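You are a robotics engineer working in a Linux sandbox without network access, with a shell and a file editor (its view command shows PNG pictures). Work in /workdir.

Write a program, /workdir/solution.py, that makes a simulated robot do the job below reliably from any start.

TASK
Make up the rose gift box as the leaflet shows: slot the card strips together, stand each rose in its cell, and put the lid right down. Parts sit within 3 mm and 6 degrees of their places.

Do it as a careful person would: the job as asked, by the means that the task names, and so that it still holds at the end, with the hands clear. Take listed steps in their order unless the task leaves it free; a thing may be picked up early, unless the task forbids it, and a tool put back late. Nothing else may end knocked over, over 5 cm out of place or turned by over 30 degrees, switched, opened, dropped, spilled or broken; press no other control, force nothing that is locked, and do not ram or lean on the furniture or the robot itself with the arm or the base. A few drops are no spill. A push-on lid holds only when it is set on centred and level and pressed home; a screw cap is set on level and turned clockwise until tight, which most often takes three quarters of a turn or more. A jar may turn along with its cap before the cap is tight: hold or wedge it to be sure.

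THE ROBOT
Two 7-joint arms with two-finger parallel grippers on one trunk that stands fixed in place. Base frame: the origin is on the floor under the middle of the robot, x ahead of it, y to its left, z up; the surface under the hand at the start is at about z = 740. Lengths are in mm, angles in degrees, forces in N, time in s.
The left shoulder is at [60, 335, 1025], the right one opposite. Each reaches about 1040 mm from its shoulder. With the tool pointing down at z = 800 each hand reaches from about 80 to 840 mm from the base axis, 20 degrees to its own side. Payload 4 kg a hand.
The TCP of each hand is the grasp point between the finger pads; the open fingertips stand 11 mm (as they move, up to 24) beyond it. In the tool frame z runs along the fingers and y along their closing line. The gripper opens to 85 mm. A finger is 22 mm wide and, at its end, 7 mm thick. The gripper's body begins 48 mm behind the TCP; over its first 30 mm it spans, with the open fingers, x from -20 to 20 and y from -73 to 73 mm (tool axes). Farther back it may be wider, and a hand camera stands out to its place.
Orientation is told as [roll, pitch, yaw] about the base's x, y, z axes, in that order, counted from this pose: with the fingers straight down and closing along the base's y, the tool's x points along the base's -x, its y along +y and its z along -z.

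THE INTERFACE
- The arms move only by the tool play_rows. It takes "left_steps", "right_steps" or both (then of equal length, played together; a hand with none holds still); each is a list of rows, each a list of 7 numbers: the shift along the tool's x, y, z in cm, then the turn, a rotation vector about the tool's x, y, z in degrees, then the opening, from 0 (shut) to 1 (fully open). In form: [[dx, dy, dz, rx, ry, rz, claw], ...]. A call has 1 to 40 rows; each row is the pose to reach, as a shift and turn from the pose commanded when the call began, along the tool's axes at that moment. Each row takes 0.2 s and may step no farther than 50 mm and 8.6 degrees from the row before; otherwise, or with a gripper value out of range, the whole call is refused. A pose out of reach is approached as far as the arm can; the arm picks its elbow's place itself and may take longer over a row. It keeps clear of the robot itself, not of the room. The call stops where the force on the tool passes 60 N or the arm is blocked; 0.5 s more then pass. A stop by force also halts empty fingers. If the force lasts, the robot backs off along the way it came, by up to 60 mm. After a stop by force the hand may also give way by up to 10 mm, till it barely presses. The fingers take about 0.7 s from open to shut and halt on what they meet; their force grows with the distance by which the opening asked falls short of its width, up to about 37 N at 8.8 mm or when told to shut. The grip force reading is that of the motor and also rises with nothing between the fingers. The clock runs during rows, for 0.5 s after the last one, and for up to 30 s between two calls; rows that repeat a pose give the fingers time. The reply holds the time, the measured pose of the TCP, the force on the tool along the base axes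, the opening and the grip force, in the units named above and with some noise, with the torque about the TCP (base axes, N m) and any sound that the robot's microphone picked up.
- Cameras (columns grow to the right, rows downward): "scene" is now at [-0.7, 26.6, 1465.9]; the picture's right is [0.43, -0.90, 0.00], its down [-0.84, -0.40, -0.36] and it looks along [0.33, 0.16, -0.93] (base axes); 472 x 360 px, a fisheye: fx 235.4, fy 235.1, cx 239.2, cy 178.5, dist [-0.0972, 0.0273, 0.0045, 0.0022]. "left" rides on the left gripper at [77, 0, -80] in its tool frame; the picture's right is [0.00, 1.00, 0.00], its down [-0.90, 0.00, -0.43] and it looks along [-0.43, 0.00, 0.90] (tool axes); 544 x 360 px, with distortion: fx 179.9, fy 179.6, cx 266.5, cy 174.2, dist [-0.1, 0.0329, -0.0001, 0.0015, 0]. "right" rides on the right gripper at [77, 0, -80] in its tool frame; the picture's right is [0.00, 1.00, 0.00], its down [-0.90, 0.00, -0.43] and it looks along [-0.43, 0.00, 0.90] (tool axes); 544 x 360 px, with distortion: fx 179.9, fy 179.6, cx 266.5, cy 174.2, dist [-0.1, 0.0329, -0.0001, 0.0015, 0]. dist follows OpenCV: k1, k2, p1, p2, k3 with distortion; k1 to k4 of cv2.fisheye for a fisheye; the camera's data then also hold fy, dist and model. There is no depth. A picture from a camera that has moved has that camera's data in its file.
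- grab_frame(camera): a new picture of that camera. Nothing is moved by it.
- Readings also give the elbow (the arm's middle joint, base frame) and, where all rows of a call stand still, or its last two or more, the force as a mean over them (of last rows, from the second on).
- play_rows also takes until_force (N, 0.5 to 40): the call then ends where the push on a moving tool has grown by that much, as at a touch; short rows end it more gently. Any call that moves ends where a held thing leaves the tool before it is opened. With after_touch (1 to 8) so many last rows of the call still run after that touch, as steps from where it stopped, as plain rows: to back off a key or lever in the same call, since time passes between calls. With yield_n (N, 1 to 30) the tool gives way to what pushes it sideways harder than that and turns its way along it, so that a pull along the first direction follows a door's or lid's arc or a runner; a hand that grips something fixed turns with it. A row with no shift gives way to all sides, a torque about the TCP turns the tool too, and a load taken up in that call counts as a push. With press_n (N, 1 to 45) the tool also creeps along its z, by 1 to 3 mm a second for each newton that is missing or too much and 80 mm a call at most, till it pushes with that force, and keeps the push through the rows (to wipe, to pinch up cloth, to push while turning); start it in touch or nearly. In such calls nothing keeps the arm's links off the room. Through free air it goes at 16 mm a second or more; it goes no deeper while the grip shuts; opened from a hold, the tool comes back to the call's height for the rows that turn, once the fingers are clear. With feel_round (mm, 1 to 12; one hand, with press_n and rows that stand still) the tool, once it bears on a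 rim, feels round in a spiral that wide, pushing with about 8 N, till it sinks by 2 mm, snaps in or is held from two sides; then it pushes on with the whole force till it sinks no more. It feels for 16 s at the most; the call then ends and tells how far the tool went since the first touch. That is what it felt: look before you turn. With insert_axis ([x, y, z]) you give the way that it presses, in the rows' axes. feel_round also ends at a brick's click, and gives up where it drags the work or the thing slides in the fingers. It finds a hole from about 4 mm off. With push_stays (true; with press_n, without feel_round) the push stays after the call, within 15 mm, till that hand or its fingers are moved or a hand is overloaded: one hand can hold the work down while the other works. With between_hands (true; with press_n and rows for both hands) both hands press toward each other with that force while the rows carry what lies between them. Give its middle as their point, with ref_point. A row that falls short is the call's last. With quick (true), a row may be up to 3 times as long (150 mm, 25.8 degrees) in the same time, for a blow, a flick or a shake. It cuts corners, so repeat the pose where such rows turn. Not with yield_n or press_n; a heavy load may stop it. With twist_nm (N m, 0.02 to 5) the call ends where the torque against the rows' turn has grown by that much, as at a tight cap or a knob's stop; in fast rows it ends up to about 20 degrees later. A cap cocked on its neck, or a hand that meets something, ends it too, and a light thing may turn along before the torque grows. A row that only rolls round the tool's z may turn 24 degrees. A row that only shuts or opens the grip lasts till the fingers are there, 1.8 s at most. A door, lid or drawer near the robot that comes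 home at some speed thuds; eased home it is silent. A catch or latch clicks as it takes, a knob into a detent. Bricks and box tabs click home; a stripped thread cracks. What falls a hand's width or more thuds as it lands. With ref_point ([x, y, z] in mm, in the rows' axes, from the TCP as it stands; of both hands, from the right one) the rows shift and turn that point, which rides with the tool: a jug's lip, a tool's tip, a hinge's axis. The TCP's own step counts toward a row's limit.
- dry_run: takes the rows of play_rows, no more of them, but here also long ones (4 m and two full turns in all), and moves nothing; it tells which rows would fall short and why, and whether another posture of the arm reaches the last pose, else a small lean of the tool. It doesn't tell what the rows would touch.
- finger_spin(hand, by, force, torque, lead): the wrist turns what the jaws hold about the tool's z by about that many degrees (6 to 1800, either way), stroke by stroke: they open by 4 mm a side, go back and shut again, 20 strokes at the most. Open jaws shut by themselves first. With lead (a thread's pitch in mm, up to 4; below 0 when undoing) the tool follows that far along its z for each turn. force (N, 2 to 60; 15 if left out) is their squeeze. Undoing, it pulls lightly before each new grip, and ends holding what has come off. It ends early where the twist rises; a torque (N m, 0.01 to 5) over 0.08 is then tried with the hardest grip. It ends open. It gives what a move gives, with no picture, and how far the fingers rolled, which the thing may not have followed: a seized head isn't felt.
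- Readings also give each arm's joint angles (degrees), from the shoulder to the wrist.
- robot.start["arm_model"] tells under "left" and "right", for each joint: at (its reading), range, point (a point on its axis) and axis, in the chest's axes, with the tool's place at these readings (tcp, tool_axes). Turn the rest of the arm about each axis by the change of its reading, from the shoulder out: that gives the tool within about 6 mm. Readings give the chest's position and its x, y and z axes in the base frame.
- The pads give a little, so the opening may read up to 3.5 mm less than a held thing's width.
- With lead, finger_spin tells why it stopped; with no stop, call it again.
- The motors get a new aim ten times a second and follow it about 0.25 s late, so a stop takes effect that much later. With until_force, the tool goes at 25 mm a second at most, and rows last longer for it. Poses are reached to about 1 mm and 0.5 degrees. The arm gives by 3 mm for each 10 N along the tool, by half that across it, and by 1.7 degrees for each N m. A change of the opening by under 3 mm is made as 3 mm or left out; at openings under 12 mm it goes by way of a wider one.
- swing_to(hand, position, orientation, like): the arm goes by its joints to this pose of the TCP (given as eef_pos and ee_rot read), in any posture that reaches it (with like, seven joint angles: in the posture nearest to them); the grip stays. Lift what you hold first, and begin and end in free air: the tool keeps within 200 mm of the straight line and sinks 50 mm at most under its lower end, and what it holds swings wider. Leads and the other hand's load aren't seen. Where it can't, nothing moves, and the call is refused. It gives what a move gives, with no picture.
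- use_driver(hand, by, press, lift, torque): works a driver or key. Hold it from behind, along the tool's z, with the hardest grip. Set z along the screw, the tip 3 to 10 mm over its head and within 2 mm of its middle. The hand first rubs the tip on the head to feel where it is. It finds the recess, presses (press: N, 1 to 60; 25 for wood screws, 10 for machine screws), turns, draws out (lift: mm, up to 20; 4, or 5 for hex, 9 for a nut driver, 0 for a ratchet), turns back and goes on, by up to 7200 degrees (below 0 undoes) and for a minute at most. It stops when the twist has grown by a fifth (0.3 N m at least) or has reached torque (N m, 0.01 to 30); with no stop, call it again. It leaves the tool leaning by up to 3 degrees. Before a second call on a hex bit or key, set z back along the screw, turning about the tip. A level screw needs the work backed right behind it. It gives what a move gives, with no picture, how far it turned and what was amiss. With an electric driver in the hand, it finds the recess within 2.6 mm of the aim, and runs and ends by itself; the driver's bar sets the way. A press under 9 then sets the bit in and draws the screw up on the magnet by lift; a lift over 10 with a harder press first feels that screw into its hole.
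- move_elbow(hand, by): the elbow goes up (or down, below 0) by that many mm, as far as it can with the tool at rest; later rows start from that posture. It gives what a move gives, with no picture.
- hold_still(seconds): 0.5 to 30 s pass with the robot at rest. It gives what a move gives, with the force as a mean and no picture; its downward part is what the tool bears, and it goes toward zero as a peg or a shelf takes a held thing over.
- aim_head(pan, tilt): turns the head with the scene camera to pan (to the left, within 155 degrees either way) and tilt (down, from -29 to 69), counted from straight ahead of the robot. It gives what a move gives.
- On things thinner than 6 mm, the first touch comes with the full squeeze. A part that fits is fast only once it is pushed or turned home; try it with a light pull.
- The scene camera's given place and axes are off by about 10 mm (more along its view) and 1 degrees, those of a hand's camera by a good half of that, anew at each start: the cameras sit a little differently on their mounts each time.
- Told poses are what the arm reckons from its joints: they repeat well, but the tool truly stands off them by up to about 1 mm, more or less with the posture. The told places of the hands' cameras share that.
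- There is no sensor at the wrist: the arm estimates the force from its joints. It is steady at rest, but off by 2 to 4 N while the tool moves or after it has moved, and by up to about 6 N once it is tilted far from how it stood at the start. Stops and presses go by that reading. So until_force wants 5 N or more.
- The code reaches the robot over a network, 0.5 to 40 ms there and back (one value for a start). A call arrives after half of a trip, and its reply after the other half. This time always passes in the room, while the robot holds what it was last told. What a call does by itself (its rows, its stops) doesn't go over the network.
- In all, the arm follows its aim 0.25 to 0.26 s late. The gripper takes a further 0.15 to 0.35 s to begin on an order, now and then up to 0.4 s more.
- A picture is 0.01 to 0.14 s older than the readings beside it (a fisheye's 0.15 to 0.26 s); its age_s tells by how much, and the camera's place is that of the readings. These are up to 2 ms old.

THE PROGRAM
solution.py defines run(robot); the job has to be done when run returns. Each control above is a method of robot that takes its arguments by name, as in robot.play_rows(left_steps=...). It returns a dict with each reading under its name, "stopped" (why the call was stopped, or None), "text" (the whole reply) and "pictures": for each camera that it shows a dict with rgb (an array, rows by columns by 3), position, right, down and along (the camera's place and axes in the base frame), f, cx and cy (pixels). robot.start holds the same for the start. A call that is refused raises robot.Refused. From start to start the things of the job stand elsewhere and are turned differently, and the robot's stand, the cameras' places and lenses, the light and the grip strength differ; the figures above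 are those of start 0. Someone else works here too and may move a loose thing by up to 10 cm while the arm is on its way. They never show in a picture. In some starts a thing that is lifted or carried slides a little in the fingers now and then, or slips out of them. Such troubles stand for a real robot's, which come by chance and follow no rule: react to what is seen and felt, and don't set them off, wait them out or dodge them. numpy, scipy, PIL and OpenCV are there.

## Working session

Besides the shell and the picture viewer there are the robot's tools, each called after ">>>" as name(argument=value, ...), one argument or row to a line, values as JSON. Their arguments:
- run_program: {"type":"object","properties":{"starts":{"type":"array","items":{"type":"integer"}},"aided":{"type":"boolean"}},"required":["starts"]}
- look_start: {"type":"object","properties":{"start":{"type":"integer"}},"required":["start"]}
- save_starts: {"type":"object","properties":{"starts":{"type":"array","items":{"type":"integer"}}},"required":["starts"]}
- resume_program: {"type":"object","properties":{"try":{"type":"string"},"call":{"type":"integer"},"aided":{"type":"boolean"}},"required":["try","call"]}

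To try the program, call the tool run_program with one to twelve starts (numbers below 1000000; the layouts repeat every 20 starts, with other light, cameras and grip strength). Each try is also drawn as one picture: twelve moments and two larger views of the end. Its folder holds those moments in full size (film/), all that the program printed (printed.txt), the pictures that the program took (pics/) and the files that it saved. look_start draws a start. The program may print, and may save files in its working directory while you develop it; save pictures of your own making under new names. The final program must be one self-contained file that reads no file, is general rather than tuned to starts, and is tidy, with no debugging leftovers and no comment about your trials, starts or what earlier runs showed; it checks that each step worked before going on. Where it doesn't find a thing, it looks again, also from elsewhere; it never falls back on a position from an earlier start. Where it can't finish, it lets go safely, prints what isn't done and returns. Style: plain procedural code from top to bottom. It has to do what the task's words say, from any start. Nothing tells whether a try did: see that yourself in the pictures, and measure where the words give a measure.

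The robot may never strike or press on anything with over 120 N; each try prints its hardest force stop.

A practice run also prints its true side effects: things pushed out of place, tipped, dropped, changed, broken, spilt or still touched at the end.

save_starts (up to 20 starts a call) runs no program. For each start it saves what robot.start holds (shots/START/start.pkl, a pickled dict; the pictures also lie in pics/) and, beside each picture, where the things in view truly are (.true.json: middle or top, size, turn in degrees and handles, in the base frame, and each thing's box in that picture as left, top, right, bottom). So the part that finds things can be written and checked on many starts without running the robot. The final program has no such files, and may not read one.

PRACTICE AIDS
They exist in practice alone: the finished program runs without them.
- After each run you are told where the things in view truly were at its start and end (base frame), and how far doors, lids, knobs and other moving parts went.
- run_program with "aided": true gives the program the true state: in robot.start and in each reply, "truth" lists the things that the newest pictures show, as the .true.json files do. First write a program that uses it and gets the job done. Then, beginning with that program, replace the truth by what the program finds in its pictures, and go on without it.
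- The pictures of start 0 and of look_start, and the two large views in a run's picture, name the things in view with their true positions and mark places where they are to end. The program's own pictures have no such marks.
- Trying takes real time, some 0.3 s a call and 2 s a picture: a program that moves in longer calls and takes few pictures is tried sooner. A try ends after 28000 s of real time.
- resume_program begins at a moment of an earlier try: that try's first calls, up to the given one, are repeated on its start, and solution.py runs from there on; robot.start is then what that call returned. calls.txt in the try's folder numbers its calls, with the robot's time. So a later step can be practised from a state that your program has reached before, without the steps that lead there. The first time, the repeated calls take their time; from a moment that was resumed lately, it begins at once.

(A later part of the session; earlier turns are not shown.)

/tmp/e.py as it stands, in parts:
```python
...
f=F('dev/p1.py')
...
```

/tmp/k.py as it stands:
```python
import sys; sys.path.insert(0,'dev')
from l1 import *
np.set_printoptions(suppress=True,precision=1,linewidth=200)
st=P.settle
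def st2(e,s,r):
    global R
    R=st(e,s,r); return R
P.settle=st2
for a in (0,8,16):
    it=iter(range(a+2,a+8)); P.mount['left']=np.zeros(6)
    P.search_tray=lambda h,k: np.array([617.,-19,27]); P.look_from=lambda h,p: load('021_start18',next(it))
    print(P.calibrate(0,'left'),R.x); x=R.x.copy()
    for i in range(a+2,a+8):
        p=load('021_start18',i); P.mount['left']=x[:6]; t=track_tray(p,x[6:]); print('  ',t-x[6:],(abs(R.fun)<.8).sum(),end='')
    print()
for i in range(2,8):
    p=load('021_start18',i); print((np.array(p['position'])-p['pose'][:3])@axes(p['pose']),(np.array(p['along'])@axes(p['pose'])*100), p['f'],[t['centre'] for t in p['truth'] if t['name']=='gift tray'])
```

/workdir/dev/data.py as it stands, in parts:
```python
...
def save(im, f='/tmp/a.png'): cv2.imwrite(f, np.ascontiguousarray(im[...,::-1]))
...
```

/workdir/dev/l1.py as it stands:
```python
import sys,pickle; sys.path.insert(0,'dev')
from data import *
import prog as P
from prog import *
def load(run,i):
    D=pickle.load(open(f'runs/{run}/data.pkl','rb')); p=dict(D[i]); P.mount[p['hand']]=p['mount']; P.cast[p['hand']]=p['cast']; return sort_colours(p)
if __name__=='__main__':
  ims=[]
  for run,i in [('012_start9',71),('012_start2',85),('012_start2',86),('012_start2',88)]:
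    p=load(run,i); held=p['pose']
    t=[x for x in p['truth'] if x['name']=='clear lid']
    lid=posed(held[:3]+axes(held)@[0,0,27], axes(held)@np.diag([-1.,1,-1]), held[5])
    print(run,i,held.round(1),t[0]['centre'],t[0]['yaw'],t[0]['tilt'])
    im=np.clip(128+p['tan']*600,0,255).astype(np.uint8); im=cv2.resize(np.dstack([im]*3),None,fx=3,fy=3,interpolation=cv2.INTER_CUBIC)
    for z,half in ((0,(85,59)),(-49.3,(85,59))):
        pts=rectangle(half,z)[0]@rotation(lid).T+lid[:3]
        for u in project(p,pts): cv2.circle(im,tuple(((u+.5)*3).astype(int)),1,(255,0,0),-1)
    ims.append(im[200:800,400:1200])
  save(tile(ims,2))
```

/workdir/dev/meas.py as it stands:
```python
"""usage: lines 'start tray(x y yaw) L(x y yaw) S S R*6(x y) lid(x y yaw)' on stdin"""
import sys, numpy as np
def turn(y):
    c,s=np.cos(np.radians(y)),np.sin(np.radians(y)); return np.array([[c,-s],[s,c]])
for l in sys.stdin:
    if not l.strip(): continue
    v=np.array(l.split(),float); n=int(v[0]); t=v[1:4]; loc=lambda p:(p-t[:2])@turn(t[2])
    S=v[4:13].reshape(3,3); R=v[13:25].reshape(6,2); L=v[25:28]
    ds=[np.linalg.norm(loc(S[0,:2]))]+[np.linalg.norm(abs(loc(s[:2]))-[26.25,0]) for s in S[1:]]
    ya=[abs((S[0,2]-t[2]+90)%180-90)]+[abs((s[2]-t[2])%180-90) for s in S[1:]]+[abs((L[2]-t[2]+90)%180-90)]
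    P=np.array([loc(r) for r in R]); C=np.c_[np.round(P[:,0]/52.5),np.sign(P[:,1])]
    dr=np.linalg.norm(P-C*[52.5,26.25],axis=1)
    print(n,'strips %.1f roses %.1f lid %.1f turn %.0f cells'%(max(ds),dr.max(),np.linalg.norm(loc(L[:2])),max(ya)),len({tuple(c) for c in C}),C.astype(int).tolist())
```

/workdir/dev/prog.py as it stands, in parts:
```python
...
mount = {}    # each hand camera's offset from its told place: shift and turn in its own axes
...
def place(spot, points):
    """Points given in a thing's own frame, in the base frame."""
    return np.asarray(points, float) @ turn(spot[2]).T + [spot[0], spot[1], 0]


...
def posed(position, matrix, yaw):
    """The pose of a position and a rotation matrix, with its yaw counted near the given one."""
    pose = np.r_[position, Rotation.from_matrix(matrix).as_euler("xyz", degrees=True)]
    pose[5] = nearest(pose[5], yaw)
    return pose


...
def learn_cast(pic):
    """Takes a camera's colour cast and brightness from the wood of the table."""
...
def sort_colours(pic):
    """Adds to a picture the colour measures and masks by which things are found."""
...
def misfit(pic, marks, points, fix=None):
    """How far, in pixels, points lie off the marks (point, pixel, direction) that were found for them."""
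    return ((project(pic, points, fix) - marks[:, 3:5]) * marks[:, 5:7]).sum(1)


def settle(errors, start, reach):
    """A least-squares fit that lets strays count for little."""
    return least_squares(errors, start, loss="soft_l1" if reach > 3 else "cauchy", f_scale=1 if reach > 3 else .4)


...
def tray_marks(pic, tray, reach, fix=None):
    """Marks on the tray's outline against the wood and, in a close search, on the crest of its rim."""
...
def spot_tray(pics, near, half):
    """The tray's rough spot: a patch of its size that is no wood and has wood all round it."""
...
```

View /tmp/ends.png

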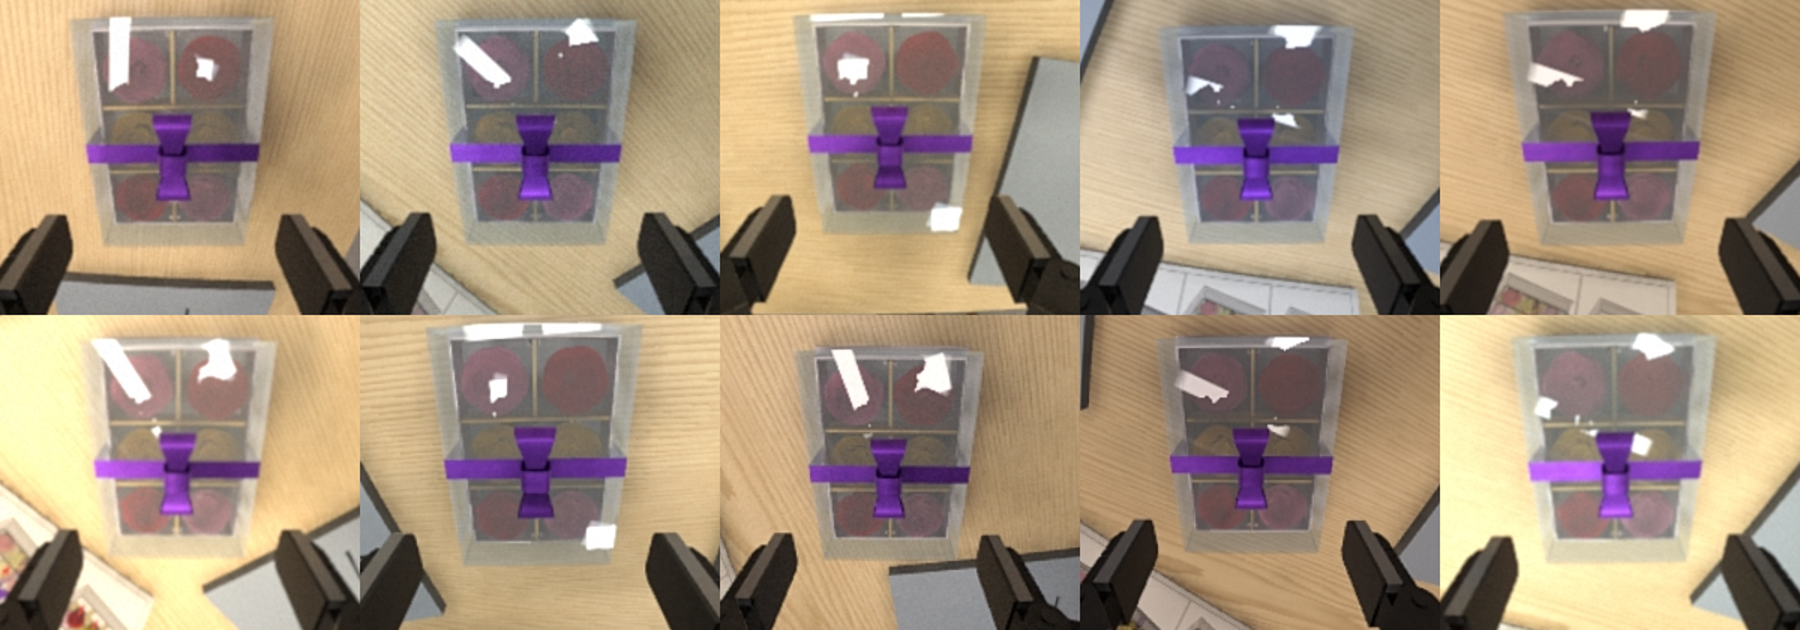

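>>> run_program(
  starts=[140,141,142,143,144,145,146,147,148,149],
)

```text
start 140: the program ran to its end; ended at 1120 s after 719 calls; force stops 0; side effects: none; picture: runs/029_start140/film.png
truly, at the start (base frame, mm): gift tray middle [587.0, 79.0, 755.0], turned 54.0 degrees; long card strip middle [529.0, 383.0, 757.0], turned -98.0 degrees; short card strip middle [489.0, 388.0, 757.0], turned -98.0 degrees; short card strip middle [450.0, 393.0, 757.0], turned -98.0 degrees; rolled rose middle [684.0, -165.0, 774.0], turned -16.0 degrees; rolled rose middle [508.0, -145.0, 774.0], turned -88.0 degrees; rolled rose middle [602.0, -189.0, 774.0], turned -179.0 degrees; rolled rose middle [499.0, -309.0, 774.0], turned 21.0 degrees; rolled rose middle [601.0, -278.0, 774.0], turned -122.0 degrees; rolled rose middle [530.0, -210.0, 774.0], turned -90.0 degrees; clear lid middle [687.0, 295.0, 786.0], turned 105.0 degrees; gift rose board middle [580.0, -210.0, 747.0], turned -90.0 degrees; card strip board middle [559.0, 379.0, 747.0], turned -98.0 degrees
truly, at the end (base frame, mm): gift tray middle [587.0, 78.0, 755.0], turned 54.0 degrees; long card strip middle [587.0, 78.0, 757.0], turned -126.0 degrees; short card strip middle [602.0, 100.0, 757.0], turned -36.0 degrees; short card strip middle [572.0, 57.0, 757.0], turned -36.0 degrees; rolled rose middle [535.0, 50.0, 764.0], turned 17.0 degrees; rolled rose middle [609.0, 63.0, 764.0], turned -55.0 degrees; rolled rose middle [578.0, 21.0, 764.0], turned -146.0 degrees; rolled rose middle [596.0, 136.0, 764.0], turned -108.0 degrees; rolled rose middle [566.0, 93.0, 764.0], turned -79.0 degrees; rolled rose middle [639.0, 105.0, 764.0], turned -102.0 degrees; clear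 lid middle [587.0, 77.0, 779.0], turned 54.0 degrees; card strip board middle [557.0, 379.0, 747.0], turned -98.0 degrees; satin petal box middle [460.0, -605.0, 755.0], turned -91.0 degrees; gift rose board middle [580.0, -210.0, 747.0], turned -90.0 degrees; hair clip box middle [560.0, -605.0, 756.0], turned -90.0 degrees; shipping label middle [665.0, -650.0, 815.0], turned -90.0 degrees
Trouble with card strip 1: it has slipped out of the hand
Trouble with card strip 2: it has slipped out of the hand
Trouble with the lid: it has slipped out of the hand
The gift box is made up.

start 141: the program ran to its end; ended at 972 s after 605 calls; force stops 0; side effects: none; picture: runs/029_start141/film.png
truly, at the start (base frame, mm): gift tray middle [648.0, 108.0, 755.0], turned 61.0 degrees; long card strip middle [566.0, 391.0, 757.0], turned -94.0 degrees; short card strip middle [527.0, 394.0, 757.0], turned -94.0 degrees; short card strip middle [487.0, 396.0, 757.0], turned -94.0 degrees; rolled rose middle [830.0, -67.0, 763.0], turned -62.0 degrees; rolled rose middle [586.0, -77.0, 774.0], turned 54.0 degrees; rolled rose middle [666.0, -180.0, 774.0], turned -88.0 degrees; rolled rose middle [553.0, -297.0, 774.0], turned 21.0 degrees; rolled rose middle [664.0, -363.0, 760.0], turned 110.0 degrees; rolled rose middle [581.0, -206.0, 774.0], turned -53.0 degrees; clear lid middle [710.0, 358.0, 789.0], turned 16.0 degrees; gift rose board middle [616.0, -182.0, 747.0], turned -88.0 degrees; card strip board middle [596.0, 389.0, 747.0], turned -94.0 degrees
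truly, at the end (base frame, mm): gift tray middle [651.0, 112.0, 755.0], turned 61.0 degrees; long card strip middle [652.0, 113.0, 757.0], turned -119.0 degrees; short card strip middle [665.0, 135.0, 757.0], turned -29.0 degrees; short card strip middle [639.0, 90.0, 757.0], turned -29.0 degrees; rolled rose middle [700.0, 146.0, 764.0], turned -1.0 degrees; rolled rose middle [628.0, 125.0, 764.0], turned 69.0 degrees; rolled rose middle [654.0, 171.0, 764.0], turned -66.0 degrees; rolled rose middle [649.0, 54.0, 764.0], turned 53.0 degrees; rolled rose middle [674.0, 100.0, 764.0], turned 153.0 degrees; rolled rose middle [604.0, 79.0, 764.0], turned -10.0 degrees; clear lid middle [652.0, 113.0, 779.0], turned -119.0 degrees; card strip board middle [596.0, 389.0, 747.0], turned -94.0 degrees; satin petal box middle [510.0, -605.0, 755.0], turned -91.0 degrees; gift rose board middle [616.0, -182.0, 747.0], turned -88.0 degrees; hair clip box middle [610.0, -605.0, 756.0], turned -90.0 degrees
Trouble with rose 3 (pink): the fingers didn't get hold of it
The gift box is made up.

start 142: the program ran to its end; ended at 1756 s after 1124 calls; force stops 0; side effects: none; picture: runs/029_start142/film.png
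truly, at the start (base frame, mm): gift tray middle [570.0, 1.0, 755.0], turned -176.0 degrees; long card strip middle [478.0, 252.0, 757.0], turned -90.0 degrees; short card strip middle [438.0, 252.0, 757.0], turned -90.0 degrees; short card strip middle [398.0, 252.0, 757.0], turned -90.0 degrees; rolled rose middle [632.0, -140.0, 760.0], turned 99.0 degrees; rolled rose middle [530.0, -245.0, 774.0], turned -7.0 degrees; rolled rose middle [551.0, -339.0, 774.0], turned -13.0 degrees; rolled rose middle [442.0, -477.0, 760.0], turned -58.0 degrees; rolled rose middle [646.0, -449.0, 760.0], turned 55.0 degrees; rolled rose middle [477.0, -301.0, 774.0], turned -103.0 degrees; clear lid middle [654.0, 191.0, 785.0], turned 97.0 degrees; gift rose board middle [525.0, -312.0, 747.0], turned -103.0 degrees; card strip board middle [508.0, 252.0, 747.0], turned -90.0 degrees
truly, at the end (base frame, mm): gift tray middle [569.0, -1.0, 755.0], turned -175.0 degrees; long card strip middle [568.0, -1.0, 757.0], turned -175.0 degrees; short card strip middle [543.0, -3.0, 757.0], turned -85.0 degrees; short card strip middle [594.0, 1.0, 757.0], turned -85.0 degrees; rolled rose middle [624.0, -22.0, 764.0], turned 147.0 degrees; rolled rose middle [568.0, 26.0, 764.0], turned -18.0 degrees; rolled rose middle [619.0, 29.0, 764.0], turned -60.0 degrees; rolled rose middle [518.0, -32.0, 764.0], turned -51.0 degrees; rolled rose middle [570.0, -27.0, 764.0], turned 73.0 degrees; rolled rose middle [514.0, 21.0, 764.0], turned 150.0 degrees; clear lid middle [570.0, 0.0, 779.0], turned 5.0 degrees; gift rose board middle [525.0, -312.0, 747.0], turned -103.0 degrees; card strip board middle [507.0, 252.0, 747.0], turned -90.0 degrees; satin petal box middle [410.0,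 -705.0, 755.0], turned -91.0 degrees; hair clip box middle [510.0, -705.0, 756.0], turned -90.0 degrees
Trouble with card strip 1: it has slipped out of the hand
Trouble with card strip 1: stopped in row 1 (left hand): the held thing left the tool; the commanded pose is now the measured one
Trouble with rose 4 (pink): it has slipped out of the hand
Trouble with rose 4 (pink): stopped in row 2 (right hand): the held thing left the tool; the commanded pose is now the measured one
Trouble with the lid: it has slipped out of the hand
Trouble with the roses: it has slipped out of the hand
Trouble with the roses: it has slipped out of the hand
Trouble with the lid: it has slipped out of the hand
Trouble with the roses: it has slipped out of the hand
Trouble with the roses: it has slipped out of the hand
Trouble with the roses: it has slipped out of the hand
The gift box is made up.

start 143: the program ran to its end; ended at 859 s after 540 calls; force stops 0; side effects: none; picture: runs/029_start143/film.png
truly, at the start (base frame, mm): gift tray middle [611.0, 81.0, 755.0], turned 120.0 degrees; long card strip middle [490.0, 382.0, 757.0], turned -69.0 degrees; short card strip middle [452.0, 368.0, 757.0], turned -69.0 degrees; short card strip middle [415.0, 354.0, 757.0], turned -69.0 degrees; rolled rose middle [703.0, -161.0, 760.0], turned 128.0 degrees; rolled rose middle [523.0, -139.0, 774.0], turned 128.0 degrees; rolled rose middle [561.0, -223.0, 774.0], turned 5.0 degrees; rolled rose middle [499.0, -426.0, 760.0], turned 105.0 degrees; rolled rose middle [685.0, -287.0, 761.0], turned 159.0 degrees; rolled rose middle [493.0, -229.0, 774.0], turned -97.0 degrees; clear lid middle [645.0, 300.0, 784.0], turned 21.0 degrees; gift rose board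 middle [543.0, -236.0, 747.0], turned -97.0 degrees; card strip board middle [518.0, 393.0, 747.0], turned -69.0 degrees; gift box leaflet middle [877.0, 9.0, 873.0], turned -85.0 degrees
truly, at the end (base frame, mm): gift tray middle [611.0, 81.0, 755.0], turned 120.0 degrees; long card strip middle [611.0, 81.0, 757.0], turned -60.0 degrees; short card strip middle [624.0, 58.0, 757.0], turned -150.0 degrees; short card strip middle [598.0, 103.0, 757.0], turned -150.0 degrees; rolled rose middle [614.0, 23.0, 764.0], turned -39.0 degrees; rolled rose middle [589.0, 67.0, 764.0], turned -140.0 degrees; rolled rose middle [659.0, 49.0, 764.0], turned 100.0 degrees; rolled rose middle [562.0, 114.0, 764.0], turned -84.0 degrees; rolled rose middle [632.0, 94.0, 764.0], turned -102.0 degrees; rolled rose middle [606.0, 139.0, 764.0], turned 13.0 degrees; clear lid middle [610.0, 81.0, 779.0], turned -60.0 degrees; card strip board middle [515.0, 392.0, 747.0], turned -69.0 degrees; gift rose board middle [542.0, -236.0, 747.0], turned -97.0 degrees; satin petal box middle [410.0, -605.0, 755.0], turned -91.0 degrees; hair clip box middle [510.0, -605.0, 756.0], turned -90.0 degrees; shipping label middle [615.0, -650.0, 815.0], turned -90.0 degrees
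Trouble with rose 3 (pink): it doesn't show from close by
The gift box is made up.

start 144: the program ran to its end; ended at 968 s after 580 calls; force stops 0; side effects: none; picture: runs/029_start144/film.png
truly, at the start (base frame, mm): gift tray middle [663.0, 151.0, 755.0], turned -58.0 degrees; long card strip middle [545.0, 446.0, 757.0], turned -109.0 degrees; short card strip middle [508.0, 459.0, 757.0], turned -109.0 degrees; short card strip middle [470.0, 471.0, 757.0], turned -109.0 degrees; rolled rose middle [740.0, -76.0, 760.0], turned 70.0 degrees; rolled rose middle [602.0, 4.0, 760.0], turned 175.0 degrees; rolled rose middle [620.0, -130.0, 774.0], turned -92.0 degrees; rolled rose middle [565.0, -317.0, 760.0], turned -48.0 degrees; rolled rose middle [769.0, -177.0, 760.0], turned 61.0 degrees; rolled rose middle [520.0, -127.0, 774.0], turned -92.0 degrees; clear lid middle [715.0, 432.0, 785.0], turned -96.0 degrees; gift rose board middle [570.0, -129.0, 747.0], turned -92.0 degrees; card strip board middle [574.0, 436.0, 747.0], turned -109.0 degrees
truly, at the end (base frame, mm): gift tray middle [664.0, 151.0, 755.0], turned -58.0 degrees; long card strip middle [664.0, 151.0, 757.0], turned -58.0 degrees; short card strip middle [678.0, 129.0, 757.0], turned -148.0 degrees; short card strip middle [650.0, 173.0, 757.0], turned -148.0 degrees; rolled rose middle [670.0, 92.0, 764.0], turned -151.0 degrees; rolled rose middle [686.0, 165.0, 764.0], turned -110.0 degrees; rolled rose middle [714.0, 120.0, 764.0], turned -11.0 degrees; rolled rose middle [614.0, 182.0, 764.0], turned 79.0 degrees; rolled rose middle [642.0, 137.0, 764.0], turned -80.0 degrees; rolled rose middle [660.0, 210.0, 764.0], turned -8.0 degrees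; clear lid middle [665.0, 151.0, 779.0], turned -58.0 degrees; satin petal box middle [460.0, -555.0, 755.0], turned -91.0 degrees; card strip board middle [573.0, 436.0, 747.0], turned -109.0 degrees; hair clip box middle [560.0, -555.0, 756.0], turned -90.0 degrees; shipping label middle [665.0, -600.0, 815.0], turned -90.0 degrees; gift rose board middle [570.0, -129.0, 747.0], turned -92.0 degrees
The gift box is made up.

start 145: the program ran to its end; ended at 970 s after 656 calls; force stops 0; side effects: none; picture: runs/029_start145/film.png
truly, at the start (base frame, mm): gift tray middle [485.0, -56.0, 755.0], turned -179.0 degrees; long card strip middle [375.0, 234.0, 757.0], turned -82.0 degrees; short card strip middle [335.0, 228.0, 757.0], turned -82.0 degrees; short card strip middle [295.0, 222.0, 757.0], turned -82.0 degrees; rolled rose middle [463.0, -134.0, 761.0], turned 158.0 degrees; rolled rose middle [347.0, -147.0, 760.0], turned -69.0 degrees; rolled rose middle [483.0, -355.0, 774.0], turned 110.0 degrees; rolled rose middle [374.0, -412.0, 774.0], turned 52.0 degrees; rolled rose middle [560.0, -448.0, 760.0], turned -172.0 degrees; rolled rose middle [390.0, -333.0, 774.0], turned -83.0 degrees; clear lid middle [534.0, 208.0, 789.0], turned 160.0 degrees; card strip board middle [404.0, 238.0, 747.0], turned -82.0 degrees; gift rose board middle [440.0, -327.0, 747.0], turned -83.0 degrees; gift box leaflet middle [758.0, -41.0, 873.0], turned -91.0 degrees
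truly, at the end (base frame, mm): gift tray middle [486.0, -56.0, 755.0], turned -179.0 degrees; long card strip middle [485.0, -57.0, 757.0], turned -179.0 degrees; short card strip middle [511.0, -56.0, 757.0], turned -89.0 degrees; short card strip middle [460.0, -57.0, 757.0], turned -89.0 degrees; rolled rose middle [539.0, -81.0, 764.0], turned 160.0 degrees; rolled rose middle [486.0, -82.0, 764.0], turned 32.0 degrees; rolled rose middle [434.0, -85.0, 764.0], turned 110.0 degrees; rolled rose middle [538.0, -28.0, 764.0], turned 64.0 degrees; rolled rose middle [485.0, -30.0, 764.0], turned -157.0 degrees; rolled rose middle [432.0, -31.0, 764.0], turned -88.0 degrees; clear lid middle [486.0, -56.0, 779.0], turned 1.0 degrees; gift rose board middle [440.0, -327.0, 747.0], turned -83.0 degrees; card strip board middle [403.0, 238.0, 747.0], turned -82.0 degrees; hair clip box middle [410.0, -705.0, 756.0], turned -90.0 degrees; satin petal box middle [310.0, -705.0, 755.0], turned -91.0 degrees; shipping label middle [515.0, -750.0, 815.0], turned -90.0 degrees
Trouble with card strip 1: it has slipped out of the hand
Trouble with rose 2 (yellow): it has slipped out of the hand
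Trouble with rose 2 (yellow): it has slipped out of the hand
The gift box is made up.

start 146: the program ran to its end; ended at 807 s after 530 calls; force stops 0; side effects: none; picture: runs/029_start146/film.png
truly, at the start (base frame, mm): gift tray middle [472.0, 60.0, 755.0], turned -116.0 degrees; long card strip middle [391.0, 334.0, 757.0], turned -80.0 degrees; short card strip middle [352.0, 327.0, 757.0], turned -80.0 degrees; short card strip middle [312.0, 321.0, 757.0], turned -80.0 degrees; rolled rose middle [528.0, -153.0, 774.0], turned -127.0 degrees; rolled rose middle [379.0, -171.0, 774.0], turned 39.0 degrees; rolled rose middle [469.0, -286.0, 774.0], turned 76.0 degrees; rolled rose middle [340.0, -432.0, 760.0], turned -45.0 degrees; rolled rose middle [523.0, -423.0, 760.0], turned -143.0 degrees; rolled rose middle [378.0, -239.0, 774.0], turned -107.0 degrees; clear lid middle [521.0, 375.0, 789.0], turned 67.0 degrees; card strip board middle [421.0, 339.0, 747.0], turned -80.0 degrees; gift rose board middle [405.0, -250.0, 747.0], turned -89.0 degrees; gift box leaflet middle [757.0, 8.0, 873.0], turned -86.0 degrees
truly, at the end (base frame, mm): gift tray middle [472.0, 60.0, 755.0], turned -116.0 degrees; long card strip middle [472.0, 60.0, 757.0], turned -116.0 degrees; short card strip middle [483.0, 84.0, 757.0], turned -26.0 degrees; short card strip middle [461.0, 37.0, 757.0], turned -26.0 degrees; rolled rose middle [519.0, 96.0, 764.0], turned -93.0 degrees; rolled rose middle [495.0, 49.0, 764.0], turned 70.0 degrees; rolled rose middle [472.0, 119.0, 764.0], turned 130.0 degrees; rolled rose middle [473.0, 1.0, 764.0], turned 22.0 degrees; rolled rose middle [448.0, 70.0, 764.0], turned -71.0 degrees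; rolled rose middle [426.0, 24.0, 764.0], turned -66.0 degrees; clear lid middle [472.0, 60.0, 779.0], turned 64.0 degrees; card strip board middle [420.0, 339.0, 747.0], turned -80.0 degrees; gift rose board middle [405.0, -250.0, 747.0], turned -89.0 degrees; hair clip box middle [410.0, -655.0, 756.0], turned -90.0 degrees; satin petal box middle [310.0, -655.0, 755.0], turned -91.0 degrees; shipping label middle [515.0, -700.0, 815.0], turned -90.0 degrees
Trouble with card strip 3: it has slipped out of the hand
Trouble with the lid: it has slipped out of the hand
The gift box is made up.

start 147: the program ran to its end; ended at 754 s after 467 calls; force stops 0; side effects: none; picture: runs/029_start147/film.png
truly, at the start (base frame, mm): gift tray middle [607.0, 109.0, 755.0], turned 101.0 degrees; long card strip middle [522.0, 369.0, 757.0], turned -88.0 degrees; short card strip middle [482.0, 367.0, 757.0], turned -88.0 degrees; short card strip middle [442.0, 366.0, 757.0], turned -88.0 degrees; rolled rose middle [593.0, -77.0, 761.0], turned -70.0 degrees; rolled rose middle [489.0, -148.0, 774.0], turned 150.0 degrees; rolled rose middle [619.0, -254.0, 774.0], turned -61.0 degrees; rolled rose middle [487.0, -358.0, 760.0], turned -78.0 degrees; rolled rose middle [687.0, -313.0, 774.0], turned 72.0 degrees; rolled rose middle [568.0, -186.0, 774.0], turned 176.0 degrees; clear lid middle [697.0, 331.0, 786.0], turned -65.0 degrees; card strip board middle [552.0, 370.0, 747.0], turned -88.0 degrees; gift rose board middle [580.0, -210.0, 747.0], turned -90.0 degrees; gift box leaflet middle [903.0, 135.0, 873.0], turned -87.0 degrees
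truly, at the end (base frame, mm): gift tray middle [608.0, 109.0, 755.0], turned 101.0 degrees; long card strip middle [608.0, 110.0, 757.0], turned -79.0 degrees; short card strip middle [603.0, 136.0, 757.0], turned 12.0 degrees; short card strip middle [613.0, 85.0, 757.0], turned 11.0 degrees; rolled rose middle [622.0, 165.0, 764.0], turned -104.0 degrees; rolled rose middle [583.0, 105.0, 764.0], turned -138.0 degrees; rolled rose middle [571.0, 156.0, 764.0], turned -79.0 degrees; rolled rose middle [646.0, 64.0, 764.0], turned 21.0 degrees; rolled rose middle [634.0, 114.0, 764.0], turned 65.0 degrees; rolled rose middle [594.0, 52.0, 764.0], turned -103.0 degrees; clear lid middle [609.0, 109.0, 779.0], turned -79.0 degrees; card strip board middle [552.0, 370.0, 747.0], turned -88.0 degrees; satin petal box middle [460.0, -605.0, 755.0], turned -91.0 degrees; gift rose board middle [580.0, -210.0, 747.0], turned -90.0 degrees; hair clip box middle [560.0, -605.0, 756.0], turned -90.0 degrees; shipping label middle [665.0, -650.0, 815.0], turned -90.0 degrees
The gift box is made up.

start 148: the program ran to its end; ended at 344 s after 240 calls; force stops 0; side effects: none; picture: runs/029_start148/film.png
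truly, at the start (base frame, mm): gift tray middle [555.0, 12.0, 755.0], turned -168.0 degrees; long card strip middle [438.0, 293.0, 757.0], turned -105.0 degrees; short card strip middle [399.0, 303.0, 757.0], turned -105.0 degrees; short card strip middle [361.0, 314.0, 757.0], turned -105.0 degrees; rolled rose middle [633.0, -222.0, 761.0], turned 82.0 degrees; rolled rose middle [437.0, -165.0, 774.0], turned -93.0 degrees; rolled rose middle [531.0, -224.0, 774.0], turned -106.0 degrees; rolled rose middle [398.0, -427.0, 760.0], turned -177.0 degrees; rolled rose middle [565.0, -317.0, 774.0], turned -156.0 degrees; rolled rose middle [433.0, -241.0, 774.0], turned -93.0 degrees; clear lid middle [604.0, 309.0, 788.0], turned 10.0 degrees; gift rose board middle [483.0, -244.0, 747.0], turned -93.0 degrees; card strip board middle [467.0, 285.0, 747.0], turned -105.0 degrees
truly, at the end (base frame, mm): gift tray middle [555.0, 11.0, 755.0], turned -168.0 degrees; long card strip middle [555.0, 11.0, 757.0], turned -168.0 degrees; short card strip middle [529.0, 6.0, 757.0], turned -79.0 degrees; short card strip middle [581.0, 16.0, 757.0], turned -79.0 degrees; rolled rose middle [633.0, -222.0, 761.0], turned 82.0 degrees; rolled rose middle [437.0, -165.0, 774.0], turned -93.0 degrees; rolled rose middle [531.0, -224.0, 774.0], turned -106.0 degrees; rolled rose middle [398.0, -427.0, 760.0], turned -177.0 degrees; rolled rose middle [565.0, -317.0, 774.0], turned -156.0 degrees; rolled rose middle [433.0, -241.0, 774.0], turned -93.0 degrees; clear lid middle [604.0, 309.0, 788.0], turned 10.0 degrees; card strip board middle [467.0, 285.0, 747.0], turned -105.0 degrees; gift rose board middle [483.0, -244.0, 747.0], turned -93.0 degrees; satin petal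 box middle [360.0, -655.0, 755.0], turned -91.0 degrees; hair clip box middle [460.0, -655.0, 756.0], turned -90.0 degrees; shipping label middle [565.0, -700.0, 815.0], turned -90.0 degrees
Not done: finding the tray for the right hand, finding the roses, rose 1 (red), rose 2 (yellow), rose 3 (pink), rose 4 (pink), rose 5 (yellow), rose 6 (red), the lid

start 149: the program ran to its end; ended at 668 s after 416 calls; force stops 0; side effects: none; picture: runs/029_start149/film.png
truly, at the start (base frame, mm): gift tray middle [635.0, -11.0, 755.0], turned -81.0 degrees; long card strip middle [587.0, 281.0, 757.0], turned -85.0 degrees; short card strip middle [548.0, 277.0, 757.0], turned -85.0 degrees; short card strip middle [508.0, 273.0, 757.0], turned -85.0 degrees; rolled rose middle [641.0, -227.0, 774.0], turned -2.0 degrees; rolled rose middle [543.0, -186.0, 760.0], turned -72.0 degrees; rolled rose middle [675.0, -309.0, 774.0], turned -85.0 degrees; rolled rose middle [589.0, -412.0, 774.0], turned 13.0 degrees; rolled rose middle [682.0, -385.0, 774.0], turned -85.0 degrees; rolled rose middle [576.0, -318.0, 774.0], turned -85.0 degrees; clear lid middle [688.0, 358.0, 789.0], turned 123.0 degrees; gift rose board middle [626.0, -313.0, 747.0], turned -85.0 degrees; card strip board middle [617.0, 283.0, 747.0], turned -85.0 degrees
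truly, at the end (base frame, mm): gift tray middle [635.0, -11.0, 755.0], turned -81.0 degrees; long card strip middle [635.0, -11.0, 757.0], turned -81.0 degrees; short card strip middle [639.0, -36.0, 757.0], turned -171.0 degrees; short card strip middle [631.0, 14.0, 757.0], turned -171.0 degrees; rolled rose middle [617.0, -66.0, 764.0], turned 79.0 degrees; rolled rose middle [661.0, -8.0, 764.0], turned 6.0 degrees; rolled rose middle [600.0, 37.0, 764.0], turned -11.0 degrees; rolled rose middle [669.0, -59.0, 764.0], turned 115.0 degrees; rolled rose middle [610.0, -15.0, 764.0], turned 12.0 degrees; rolled rose middle [653.0, 45.0, 764.0], turned 8.0 degrees; clear lid middle [636.0, -11.0, 779.0], turned 99.0 degrees; gift rose board middle [626.0, -313.0, 747.0], turned -85.0 degrees; card strip board middle [617.0, 283.0, 747.0], turned -85.0 degrees; satin petal box middle [510.0, -705.0, 755.0], turned -91.0 degrees
The gift box is made up.
```

```bash
cd /workdir && python3 dev/meas.py <<'E' | cut -c1-60
140 587 78 54 587 78 -126 602 100 -36 572 57 -36 535 50 609 63 578 21 596 136 566 93 639 105 587 77 54
141 651 112 61 652 113 -119 665 135 -29 639 90 -29 700 146 628 125 654 171 649 54 674 100 604 79 652 113 -119
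142 569 -1 -175 568 -1 -175 543 -3 -85 594 1 -85 624 -22 568 26 619 29 518 -32 570 -27 514 21 570 0 5
143 611 81 120 611 81 -60 624 58 -150 598 103 -150 614 23 589 67 659 49 562 114 632 94 606 139 610 81 -60
144 664 151 -58 664 151 -58 678 129 -148 650 173 -148 670 92 686 165 714 120 614 182 642 137 660 210 665 151 -58
145 486 -56 -179 485 -57 -179 511 -56 -89 460 -57 -89 539 -81 486 -82 434 -85 538 -28 485 -30 432 -31 486 -56 1
146 472 60 -116 472 60 -116 483 84 -26 461 37 -26 519 96 495 49 472 119 473 1 448 70 426 24 472 60 64
147 608 109 101 608 110 -79 603 136 12 613 85 11 622 165 583 105 571 156 646 64 634 114 594 52 609 109 -79
149 635 -11 -81 635 -11 -81 639 -36 -171 631 14 -171 617 -66 661 -8 600 37 669 -59 610 -15 653 45 636 -11 99
E
ls runs/029_start148/pics | grep right.png | tr '\n' ' '; cat runs/029_start148/pics/$(ls runs/029_start148/pics | grep right.json | tail -1) | head -c 700; echo; cat dev/k.py
python3 - <<'E'
import glob
from PIL import Image
import numpy as np
fs=sorted(glob.glob('/workdir/runs/029_start148/pics/*right.png'),key=lambda s:int(s.split('/')[-1].split('_')[0]))
T=[np.array(Image.open(f).convert('RGB')) for f in fs[-8:]]
while len(T)<9: T.append(T[0]*0)
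Image.fromarray(np.vstack([np.hstack(T[i:i+3]) for i in (0,3,6)])).save('/tmp/m.png')
E
```

```text
140 strips 0.9 roses 1.1 lid 1.0 turn 0 cells 6 [[-1, 1], [0
141 strips 1.4 roses 1.4 lid 1.4 turn 0 cells 6 [[1, -1], [0
142 strips 1.2 roses 1.5 lid 1.4 turn 0 cells 6 [[-1, 1], [0
143 strips 0.7 roses 1.7 lid 1.0 turn 0 cells 6 [[-1, 1], [0
144 strips 0.3 roses 1.7 lid 1.0 turn 0 cells 6 [[1, -1], [0
145 strips 1.4 roses 1.8 lid 0.0 turn 0 cells 6 [[-1, 1], [0
146 strips 0.8 roses 1.6 lid 0.0 turn 0 cells 6 [[-1, 1], [0
147 strips 1.8 roses 2.7 lid 1.0 turn 1 cells 6 [[1, -1], [0
149 strips 0.9 roses 1.1 lid 1.0 turn 0 cells 6 [[1, -1], [0
000_right.png 190_right.png 192_right.png 195_right.png 197_right.png 199_right.png 201_right.png 203_right.png 207_right.png 213_right.png 215_right.png 217_right.png 219_right.png 222_right.png 224_right.png 226_right.png 229_right.png 235_right.png 237_right.png 239_right.png 241_right.png 243_right.png 245_right.png 248_right.png 251_right.png 257_right.png 259_right.png 261_right.png 263_right.png 265_right.png 267_right.png 270_right.png 273_right.png {"position": [597.8, -55.5, 945.9], "right": [-0.8133, -0.5818, 0.0037], "down": [-0.5243, 0.7357, 0.4287], "along": [-0.2522, 0.3468, -0.9035], "f": 179.9, "cx": 266.5, "cy": 174.2, "fy": 179.6, "dist": [-0.1, 0.0329, -0.0001, 0.0015, 0], "model": "radial", "age_s": 0.027}
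import sys,glob,re; sys.path.insert(0,'dev')
from l1 import *
from multiprocessing import Pool
np.set_printoptions(suppress=True,precision=1,linewidth=200)
def one(a):
    d,h=a; D=pickle.load(open(d+'/data.pkl','rb')); L=open(d+'/log.txt').read()
    if '== calibrate 0 '+h not in L: return
    seg=L.split('== calibrate 0 '+h)[1].split('==')[0]; idx=[int(i) for i in re.findall(r'pic (\d+) call',seg)][2:]
    t=np.array(eval(re.search(r'spot_tray -> (.*)',seg)[1])); it=iter(idx); pics=[]
    def lf(*a):
        p=dict(D[next(it)]); P.cast[h]=p['cast']; pics.append(sort_colours(p)); return p
    P.mount[h]=np.zeros(6); P.search_tray=lambda h,k: t; P.look_from=lf
    ok=P.calibrate(0,h); old=[p for p in D if p['hand']==h][-1]['mount']; tr=P.scene.get('tray')
    sh=[(abs(misfit(p,m,place(tr,m[:,:3])))<.8).mean() for p in pics for m in [tray_marks(p,tr,2)]] if ok else [0]
    return '%s%s %s d%.1f,%.2f s%.2f'%(d[9:].replace('start',''),h[0],'' if ok else 'FAIL',abs(P.mount[h]-old)[:3].max(),abs(P.mount[h]-old)[3:].max(),min(sh))+(str(P.mount[h]) if not old.any() else '')
print('; '.join(filter(None,Pool(8).map(one,[(d,h) for a in sys.argv[1:] for d in sorted(glob.glob('runs/%s_start*'%a)) for h in ('left','right')]))))
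```

View /tmp/m.png

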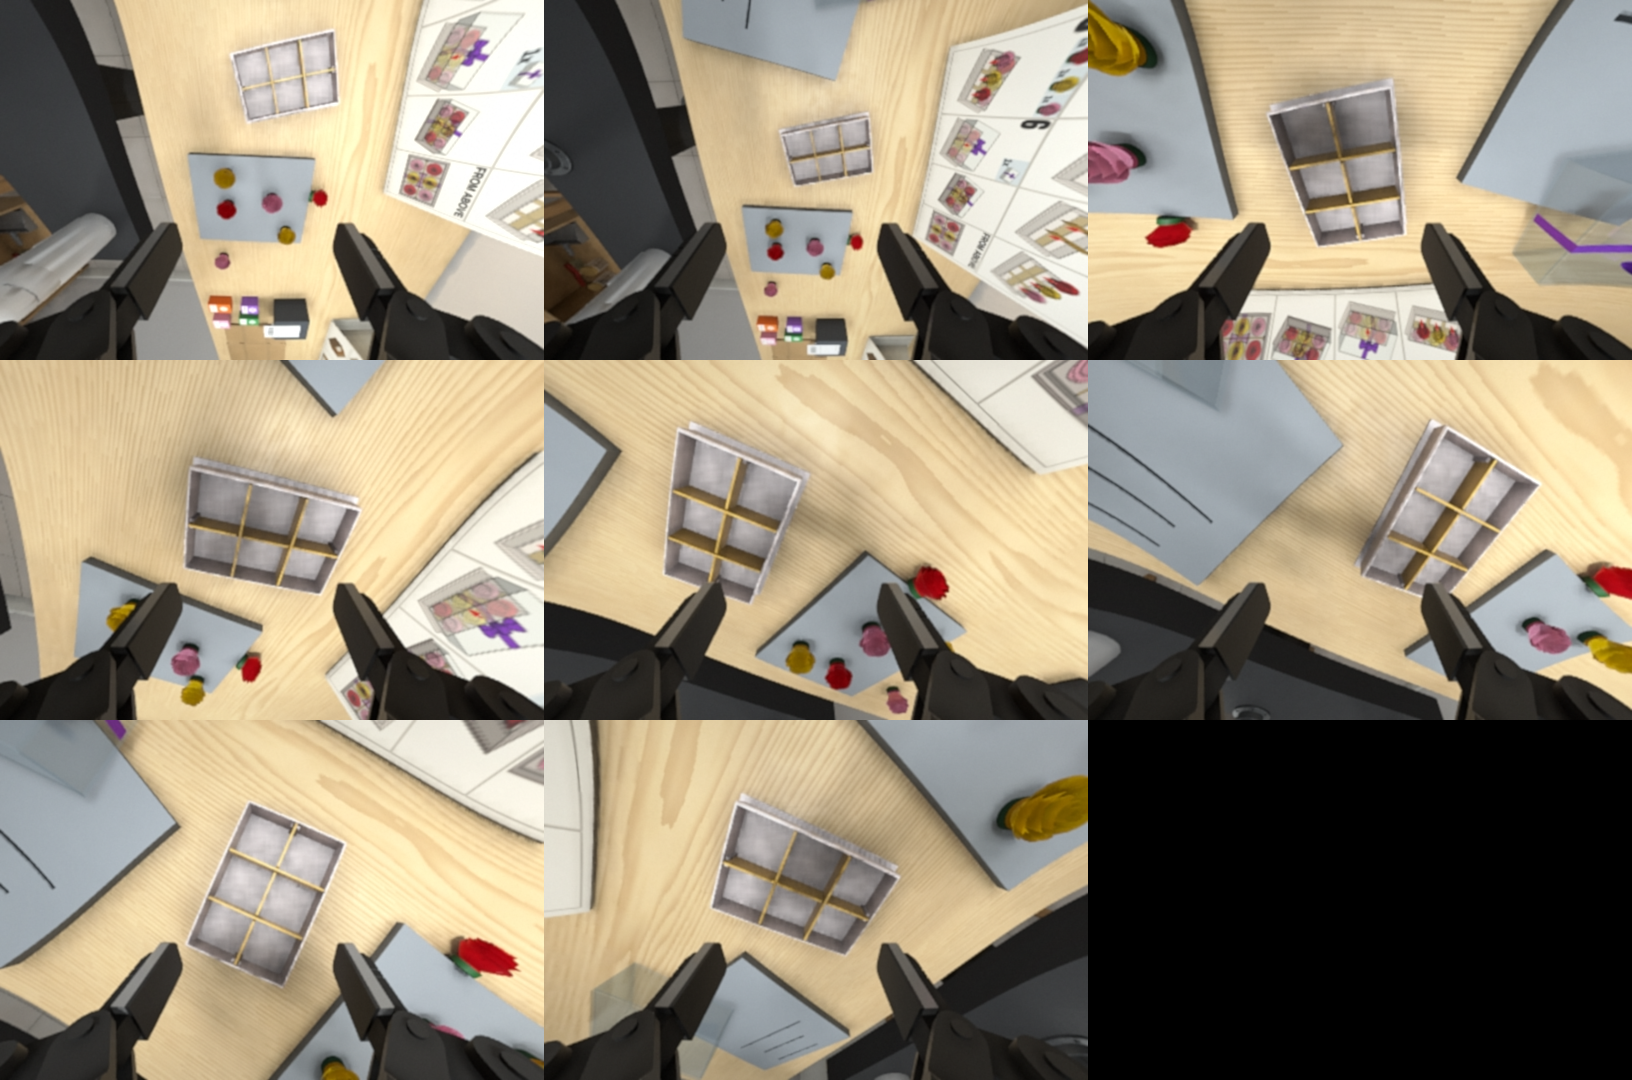

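```bash
cd /workdir && cat > dev/raw.py <<'E'
"""Pictures of an unaided run, as the program would see them."""
import sys,glob,json; sys.path.insert(0,'dev')
import numpy as np, prog as P
from prog import *
from PIL import Image
np.set_printoptions(suppress=True,precision=2,linewidth=200)
def load(f,width=85.):
    p=json.load(open(f[:-4]+'.json')); p={k:(np.array(v) if isinstance(v,list) else v) for k,v in p.items()}
    p['rgb']=np.array(Image.open(f).convert('RGB')); p['hand']=f.split('_')[-1][:-4]
    C=np.array([p['right'],p['down'],p['along']]).T; a=np.radians(25.5)
    T=C@np.array([[0,1,0],[-np.cos(a),0,-np.sin(a)],[-np.sin(a),0,np.cos(a)]])
    p['pose']=posed(p['position']-T@[77,0,-80],T*[-1,1,-1],0); p['width']=width; p['f_']=f
    return p
def files(d,hand): return [f for f in sorted(glob.glob(d+'/pics/*_%s.png'%hand),key=lambda s:int(s.split('/')[-1].split('_')[0])) if '/000_' not in f]
E
cat > /tmp/a.py <<'E'
import sys; sys.path.insert(0,'dev')
from raw import *
fs=files('runs/029_start148','right'); h='right'; P.mount[h]=np.zeros(6)
pics=[load(f) for f in fs]; learn_cast(pics[0]); print(P.cast); pics=[sort_colours(p) for p in pics]
t=np.array([555,11,-168.])
for k in range(4):
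    tr=spot_tray(pics[8*k:8*k+2],t,330); print('search',tr)
    ps,marks=[],[]
    for p in pics[8*k+2:8*k+8]:
        s=spot_tray([p],tr,150); m=None if s is None else tray_marks(p,s,14); print('  ',s,None if m is None else len(m),end=';')
        if s is not None: ps.append(p); marks.append(m)
    print()
    def errors(x): return np.concatenate([misfit(p,f,place(x[6:],f[:,:3]),x[:6]) for p,f in zip(ps,marks)]+[x[:6]/[25,25,40,3,3,3]])
    if len(ps)<5: continue
    x=settle(errors,np.r_[np.zeros(6),tr],14).x; print(x)
    for r in (10,7,5,4,2.5,2):
        marks=[tray_marks(p,x[6:],r,x[:6]) for p in ps]; x=settle(errors,x,r).x
    print(x,[(int((abs(misfit(p,f,place(x[6:],f[:,:3]),x[:6]))<.8).sum()),len(f)) for p,f in zip(ps,marks)])
T=[np.where(p['wood'][...,None],p['rgb'],p['rgb']//3+np.uint8([0,0,120])) for p in pics[-6:]]
Image.fromarray(np.vstack([np.hstack(T[i:i+3]) for i in (0,3)])).save('/tmp/m.png')
E
python3 /tmp/a.py
```

```text
{'right': (np.float32(-0.050430447), np.float32(0.033554316), np.float32(230.99902))}
search [ 549.   14. -168.]
   [ 546.    2. -168.] 65;   [ 516.  -16. -258.] 50;   None None;   [ 588.   17. -258.] 43;   [ 552.   14. -168.] 61;   [ 591.   38. -258.] 55;
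[  18.56   99.26   70.6    30.13   -3.38    6.7   559.26    1.36 -211.22]
[  20.38  118.85   83.9    37.75   -1.88    0.65  556.      6.79 -190.89] [(11, 27), (14, 29), (44, 58), (24, 44), (16, 30)]
search [ 549.   14. -168.]
   [ 546.    2. -168.] 65;   [ 519.  -16. -258.] 51;   None None;   [ 588.   17. -258.] 43;   [ 552.   14. -168.] 61;   [ 591.   38. -258.] 55;
[  16.58  100.81   71.62   30.69   -2.96    7.03  559.31    1.19 -212.05]
[  18.26  141.53  113.95   47.93   -2.      3.29  556.25    2.39 -204.54] [(7, 20), (5, 12), (16, 35), (31, 37), (12, 21)]
search [ 549.   14. -168.]
   [ 513.   14. -258.] 50;   [ 519.  -16. -258.] 51;   None None;   [ 588.   17. -258.] 43;   [ 558.   14. -168.] 51;   [ 591.   38. -258.] 55;
[  19.48  123.52   74.65   32.05   -0.99    6.41  556.05    3.74 -251.97]
[  57.17   63.13   34.26    9.43   -9.32    3.07  553.79    5.98 -262.61] [(21, 43), (39, 58), (18, 36), (25, 39), (48, 66)]
search [ 549.   14. -168.]
   [ 513.   14. -258.] 50;   [ 519.  -16. -258.] 51;   None None;   [ 588.   17. -258.] 44;   [ 552.   14. -168.] 62;   [ 591.   38. -258.] 55;
[  64.67  -60.01   25.74  -23.84  -11.7    11.    558.38    5.59 -246.17]
[  47.88   -6.5    22.71   -9.05   -6.55    3.8   560.45    5.3  -253.39] [(14, 31), (10, 23), (34, 40), (18, 33), (14, 24)]
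```

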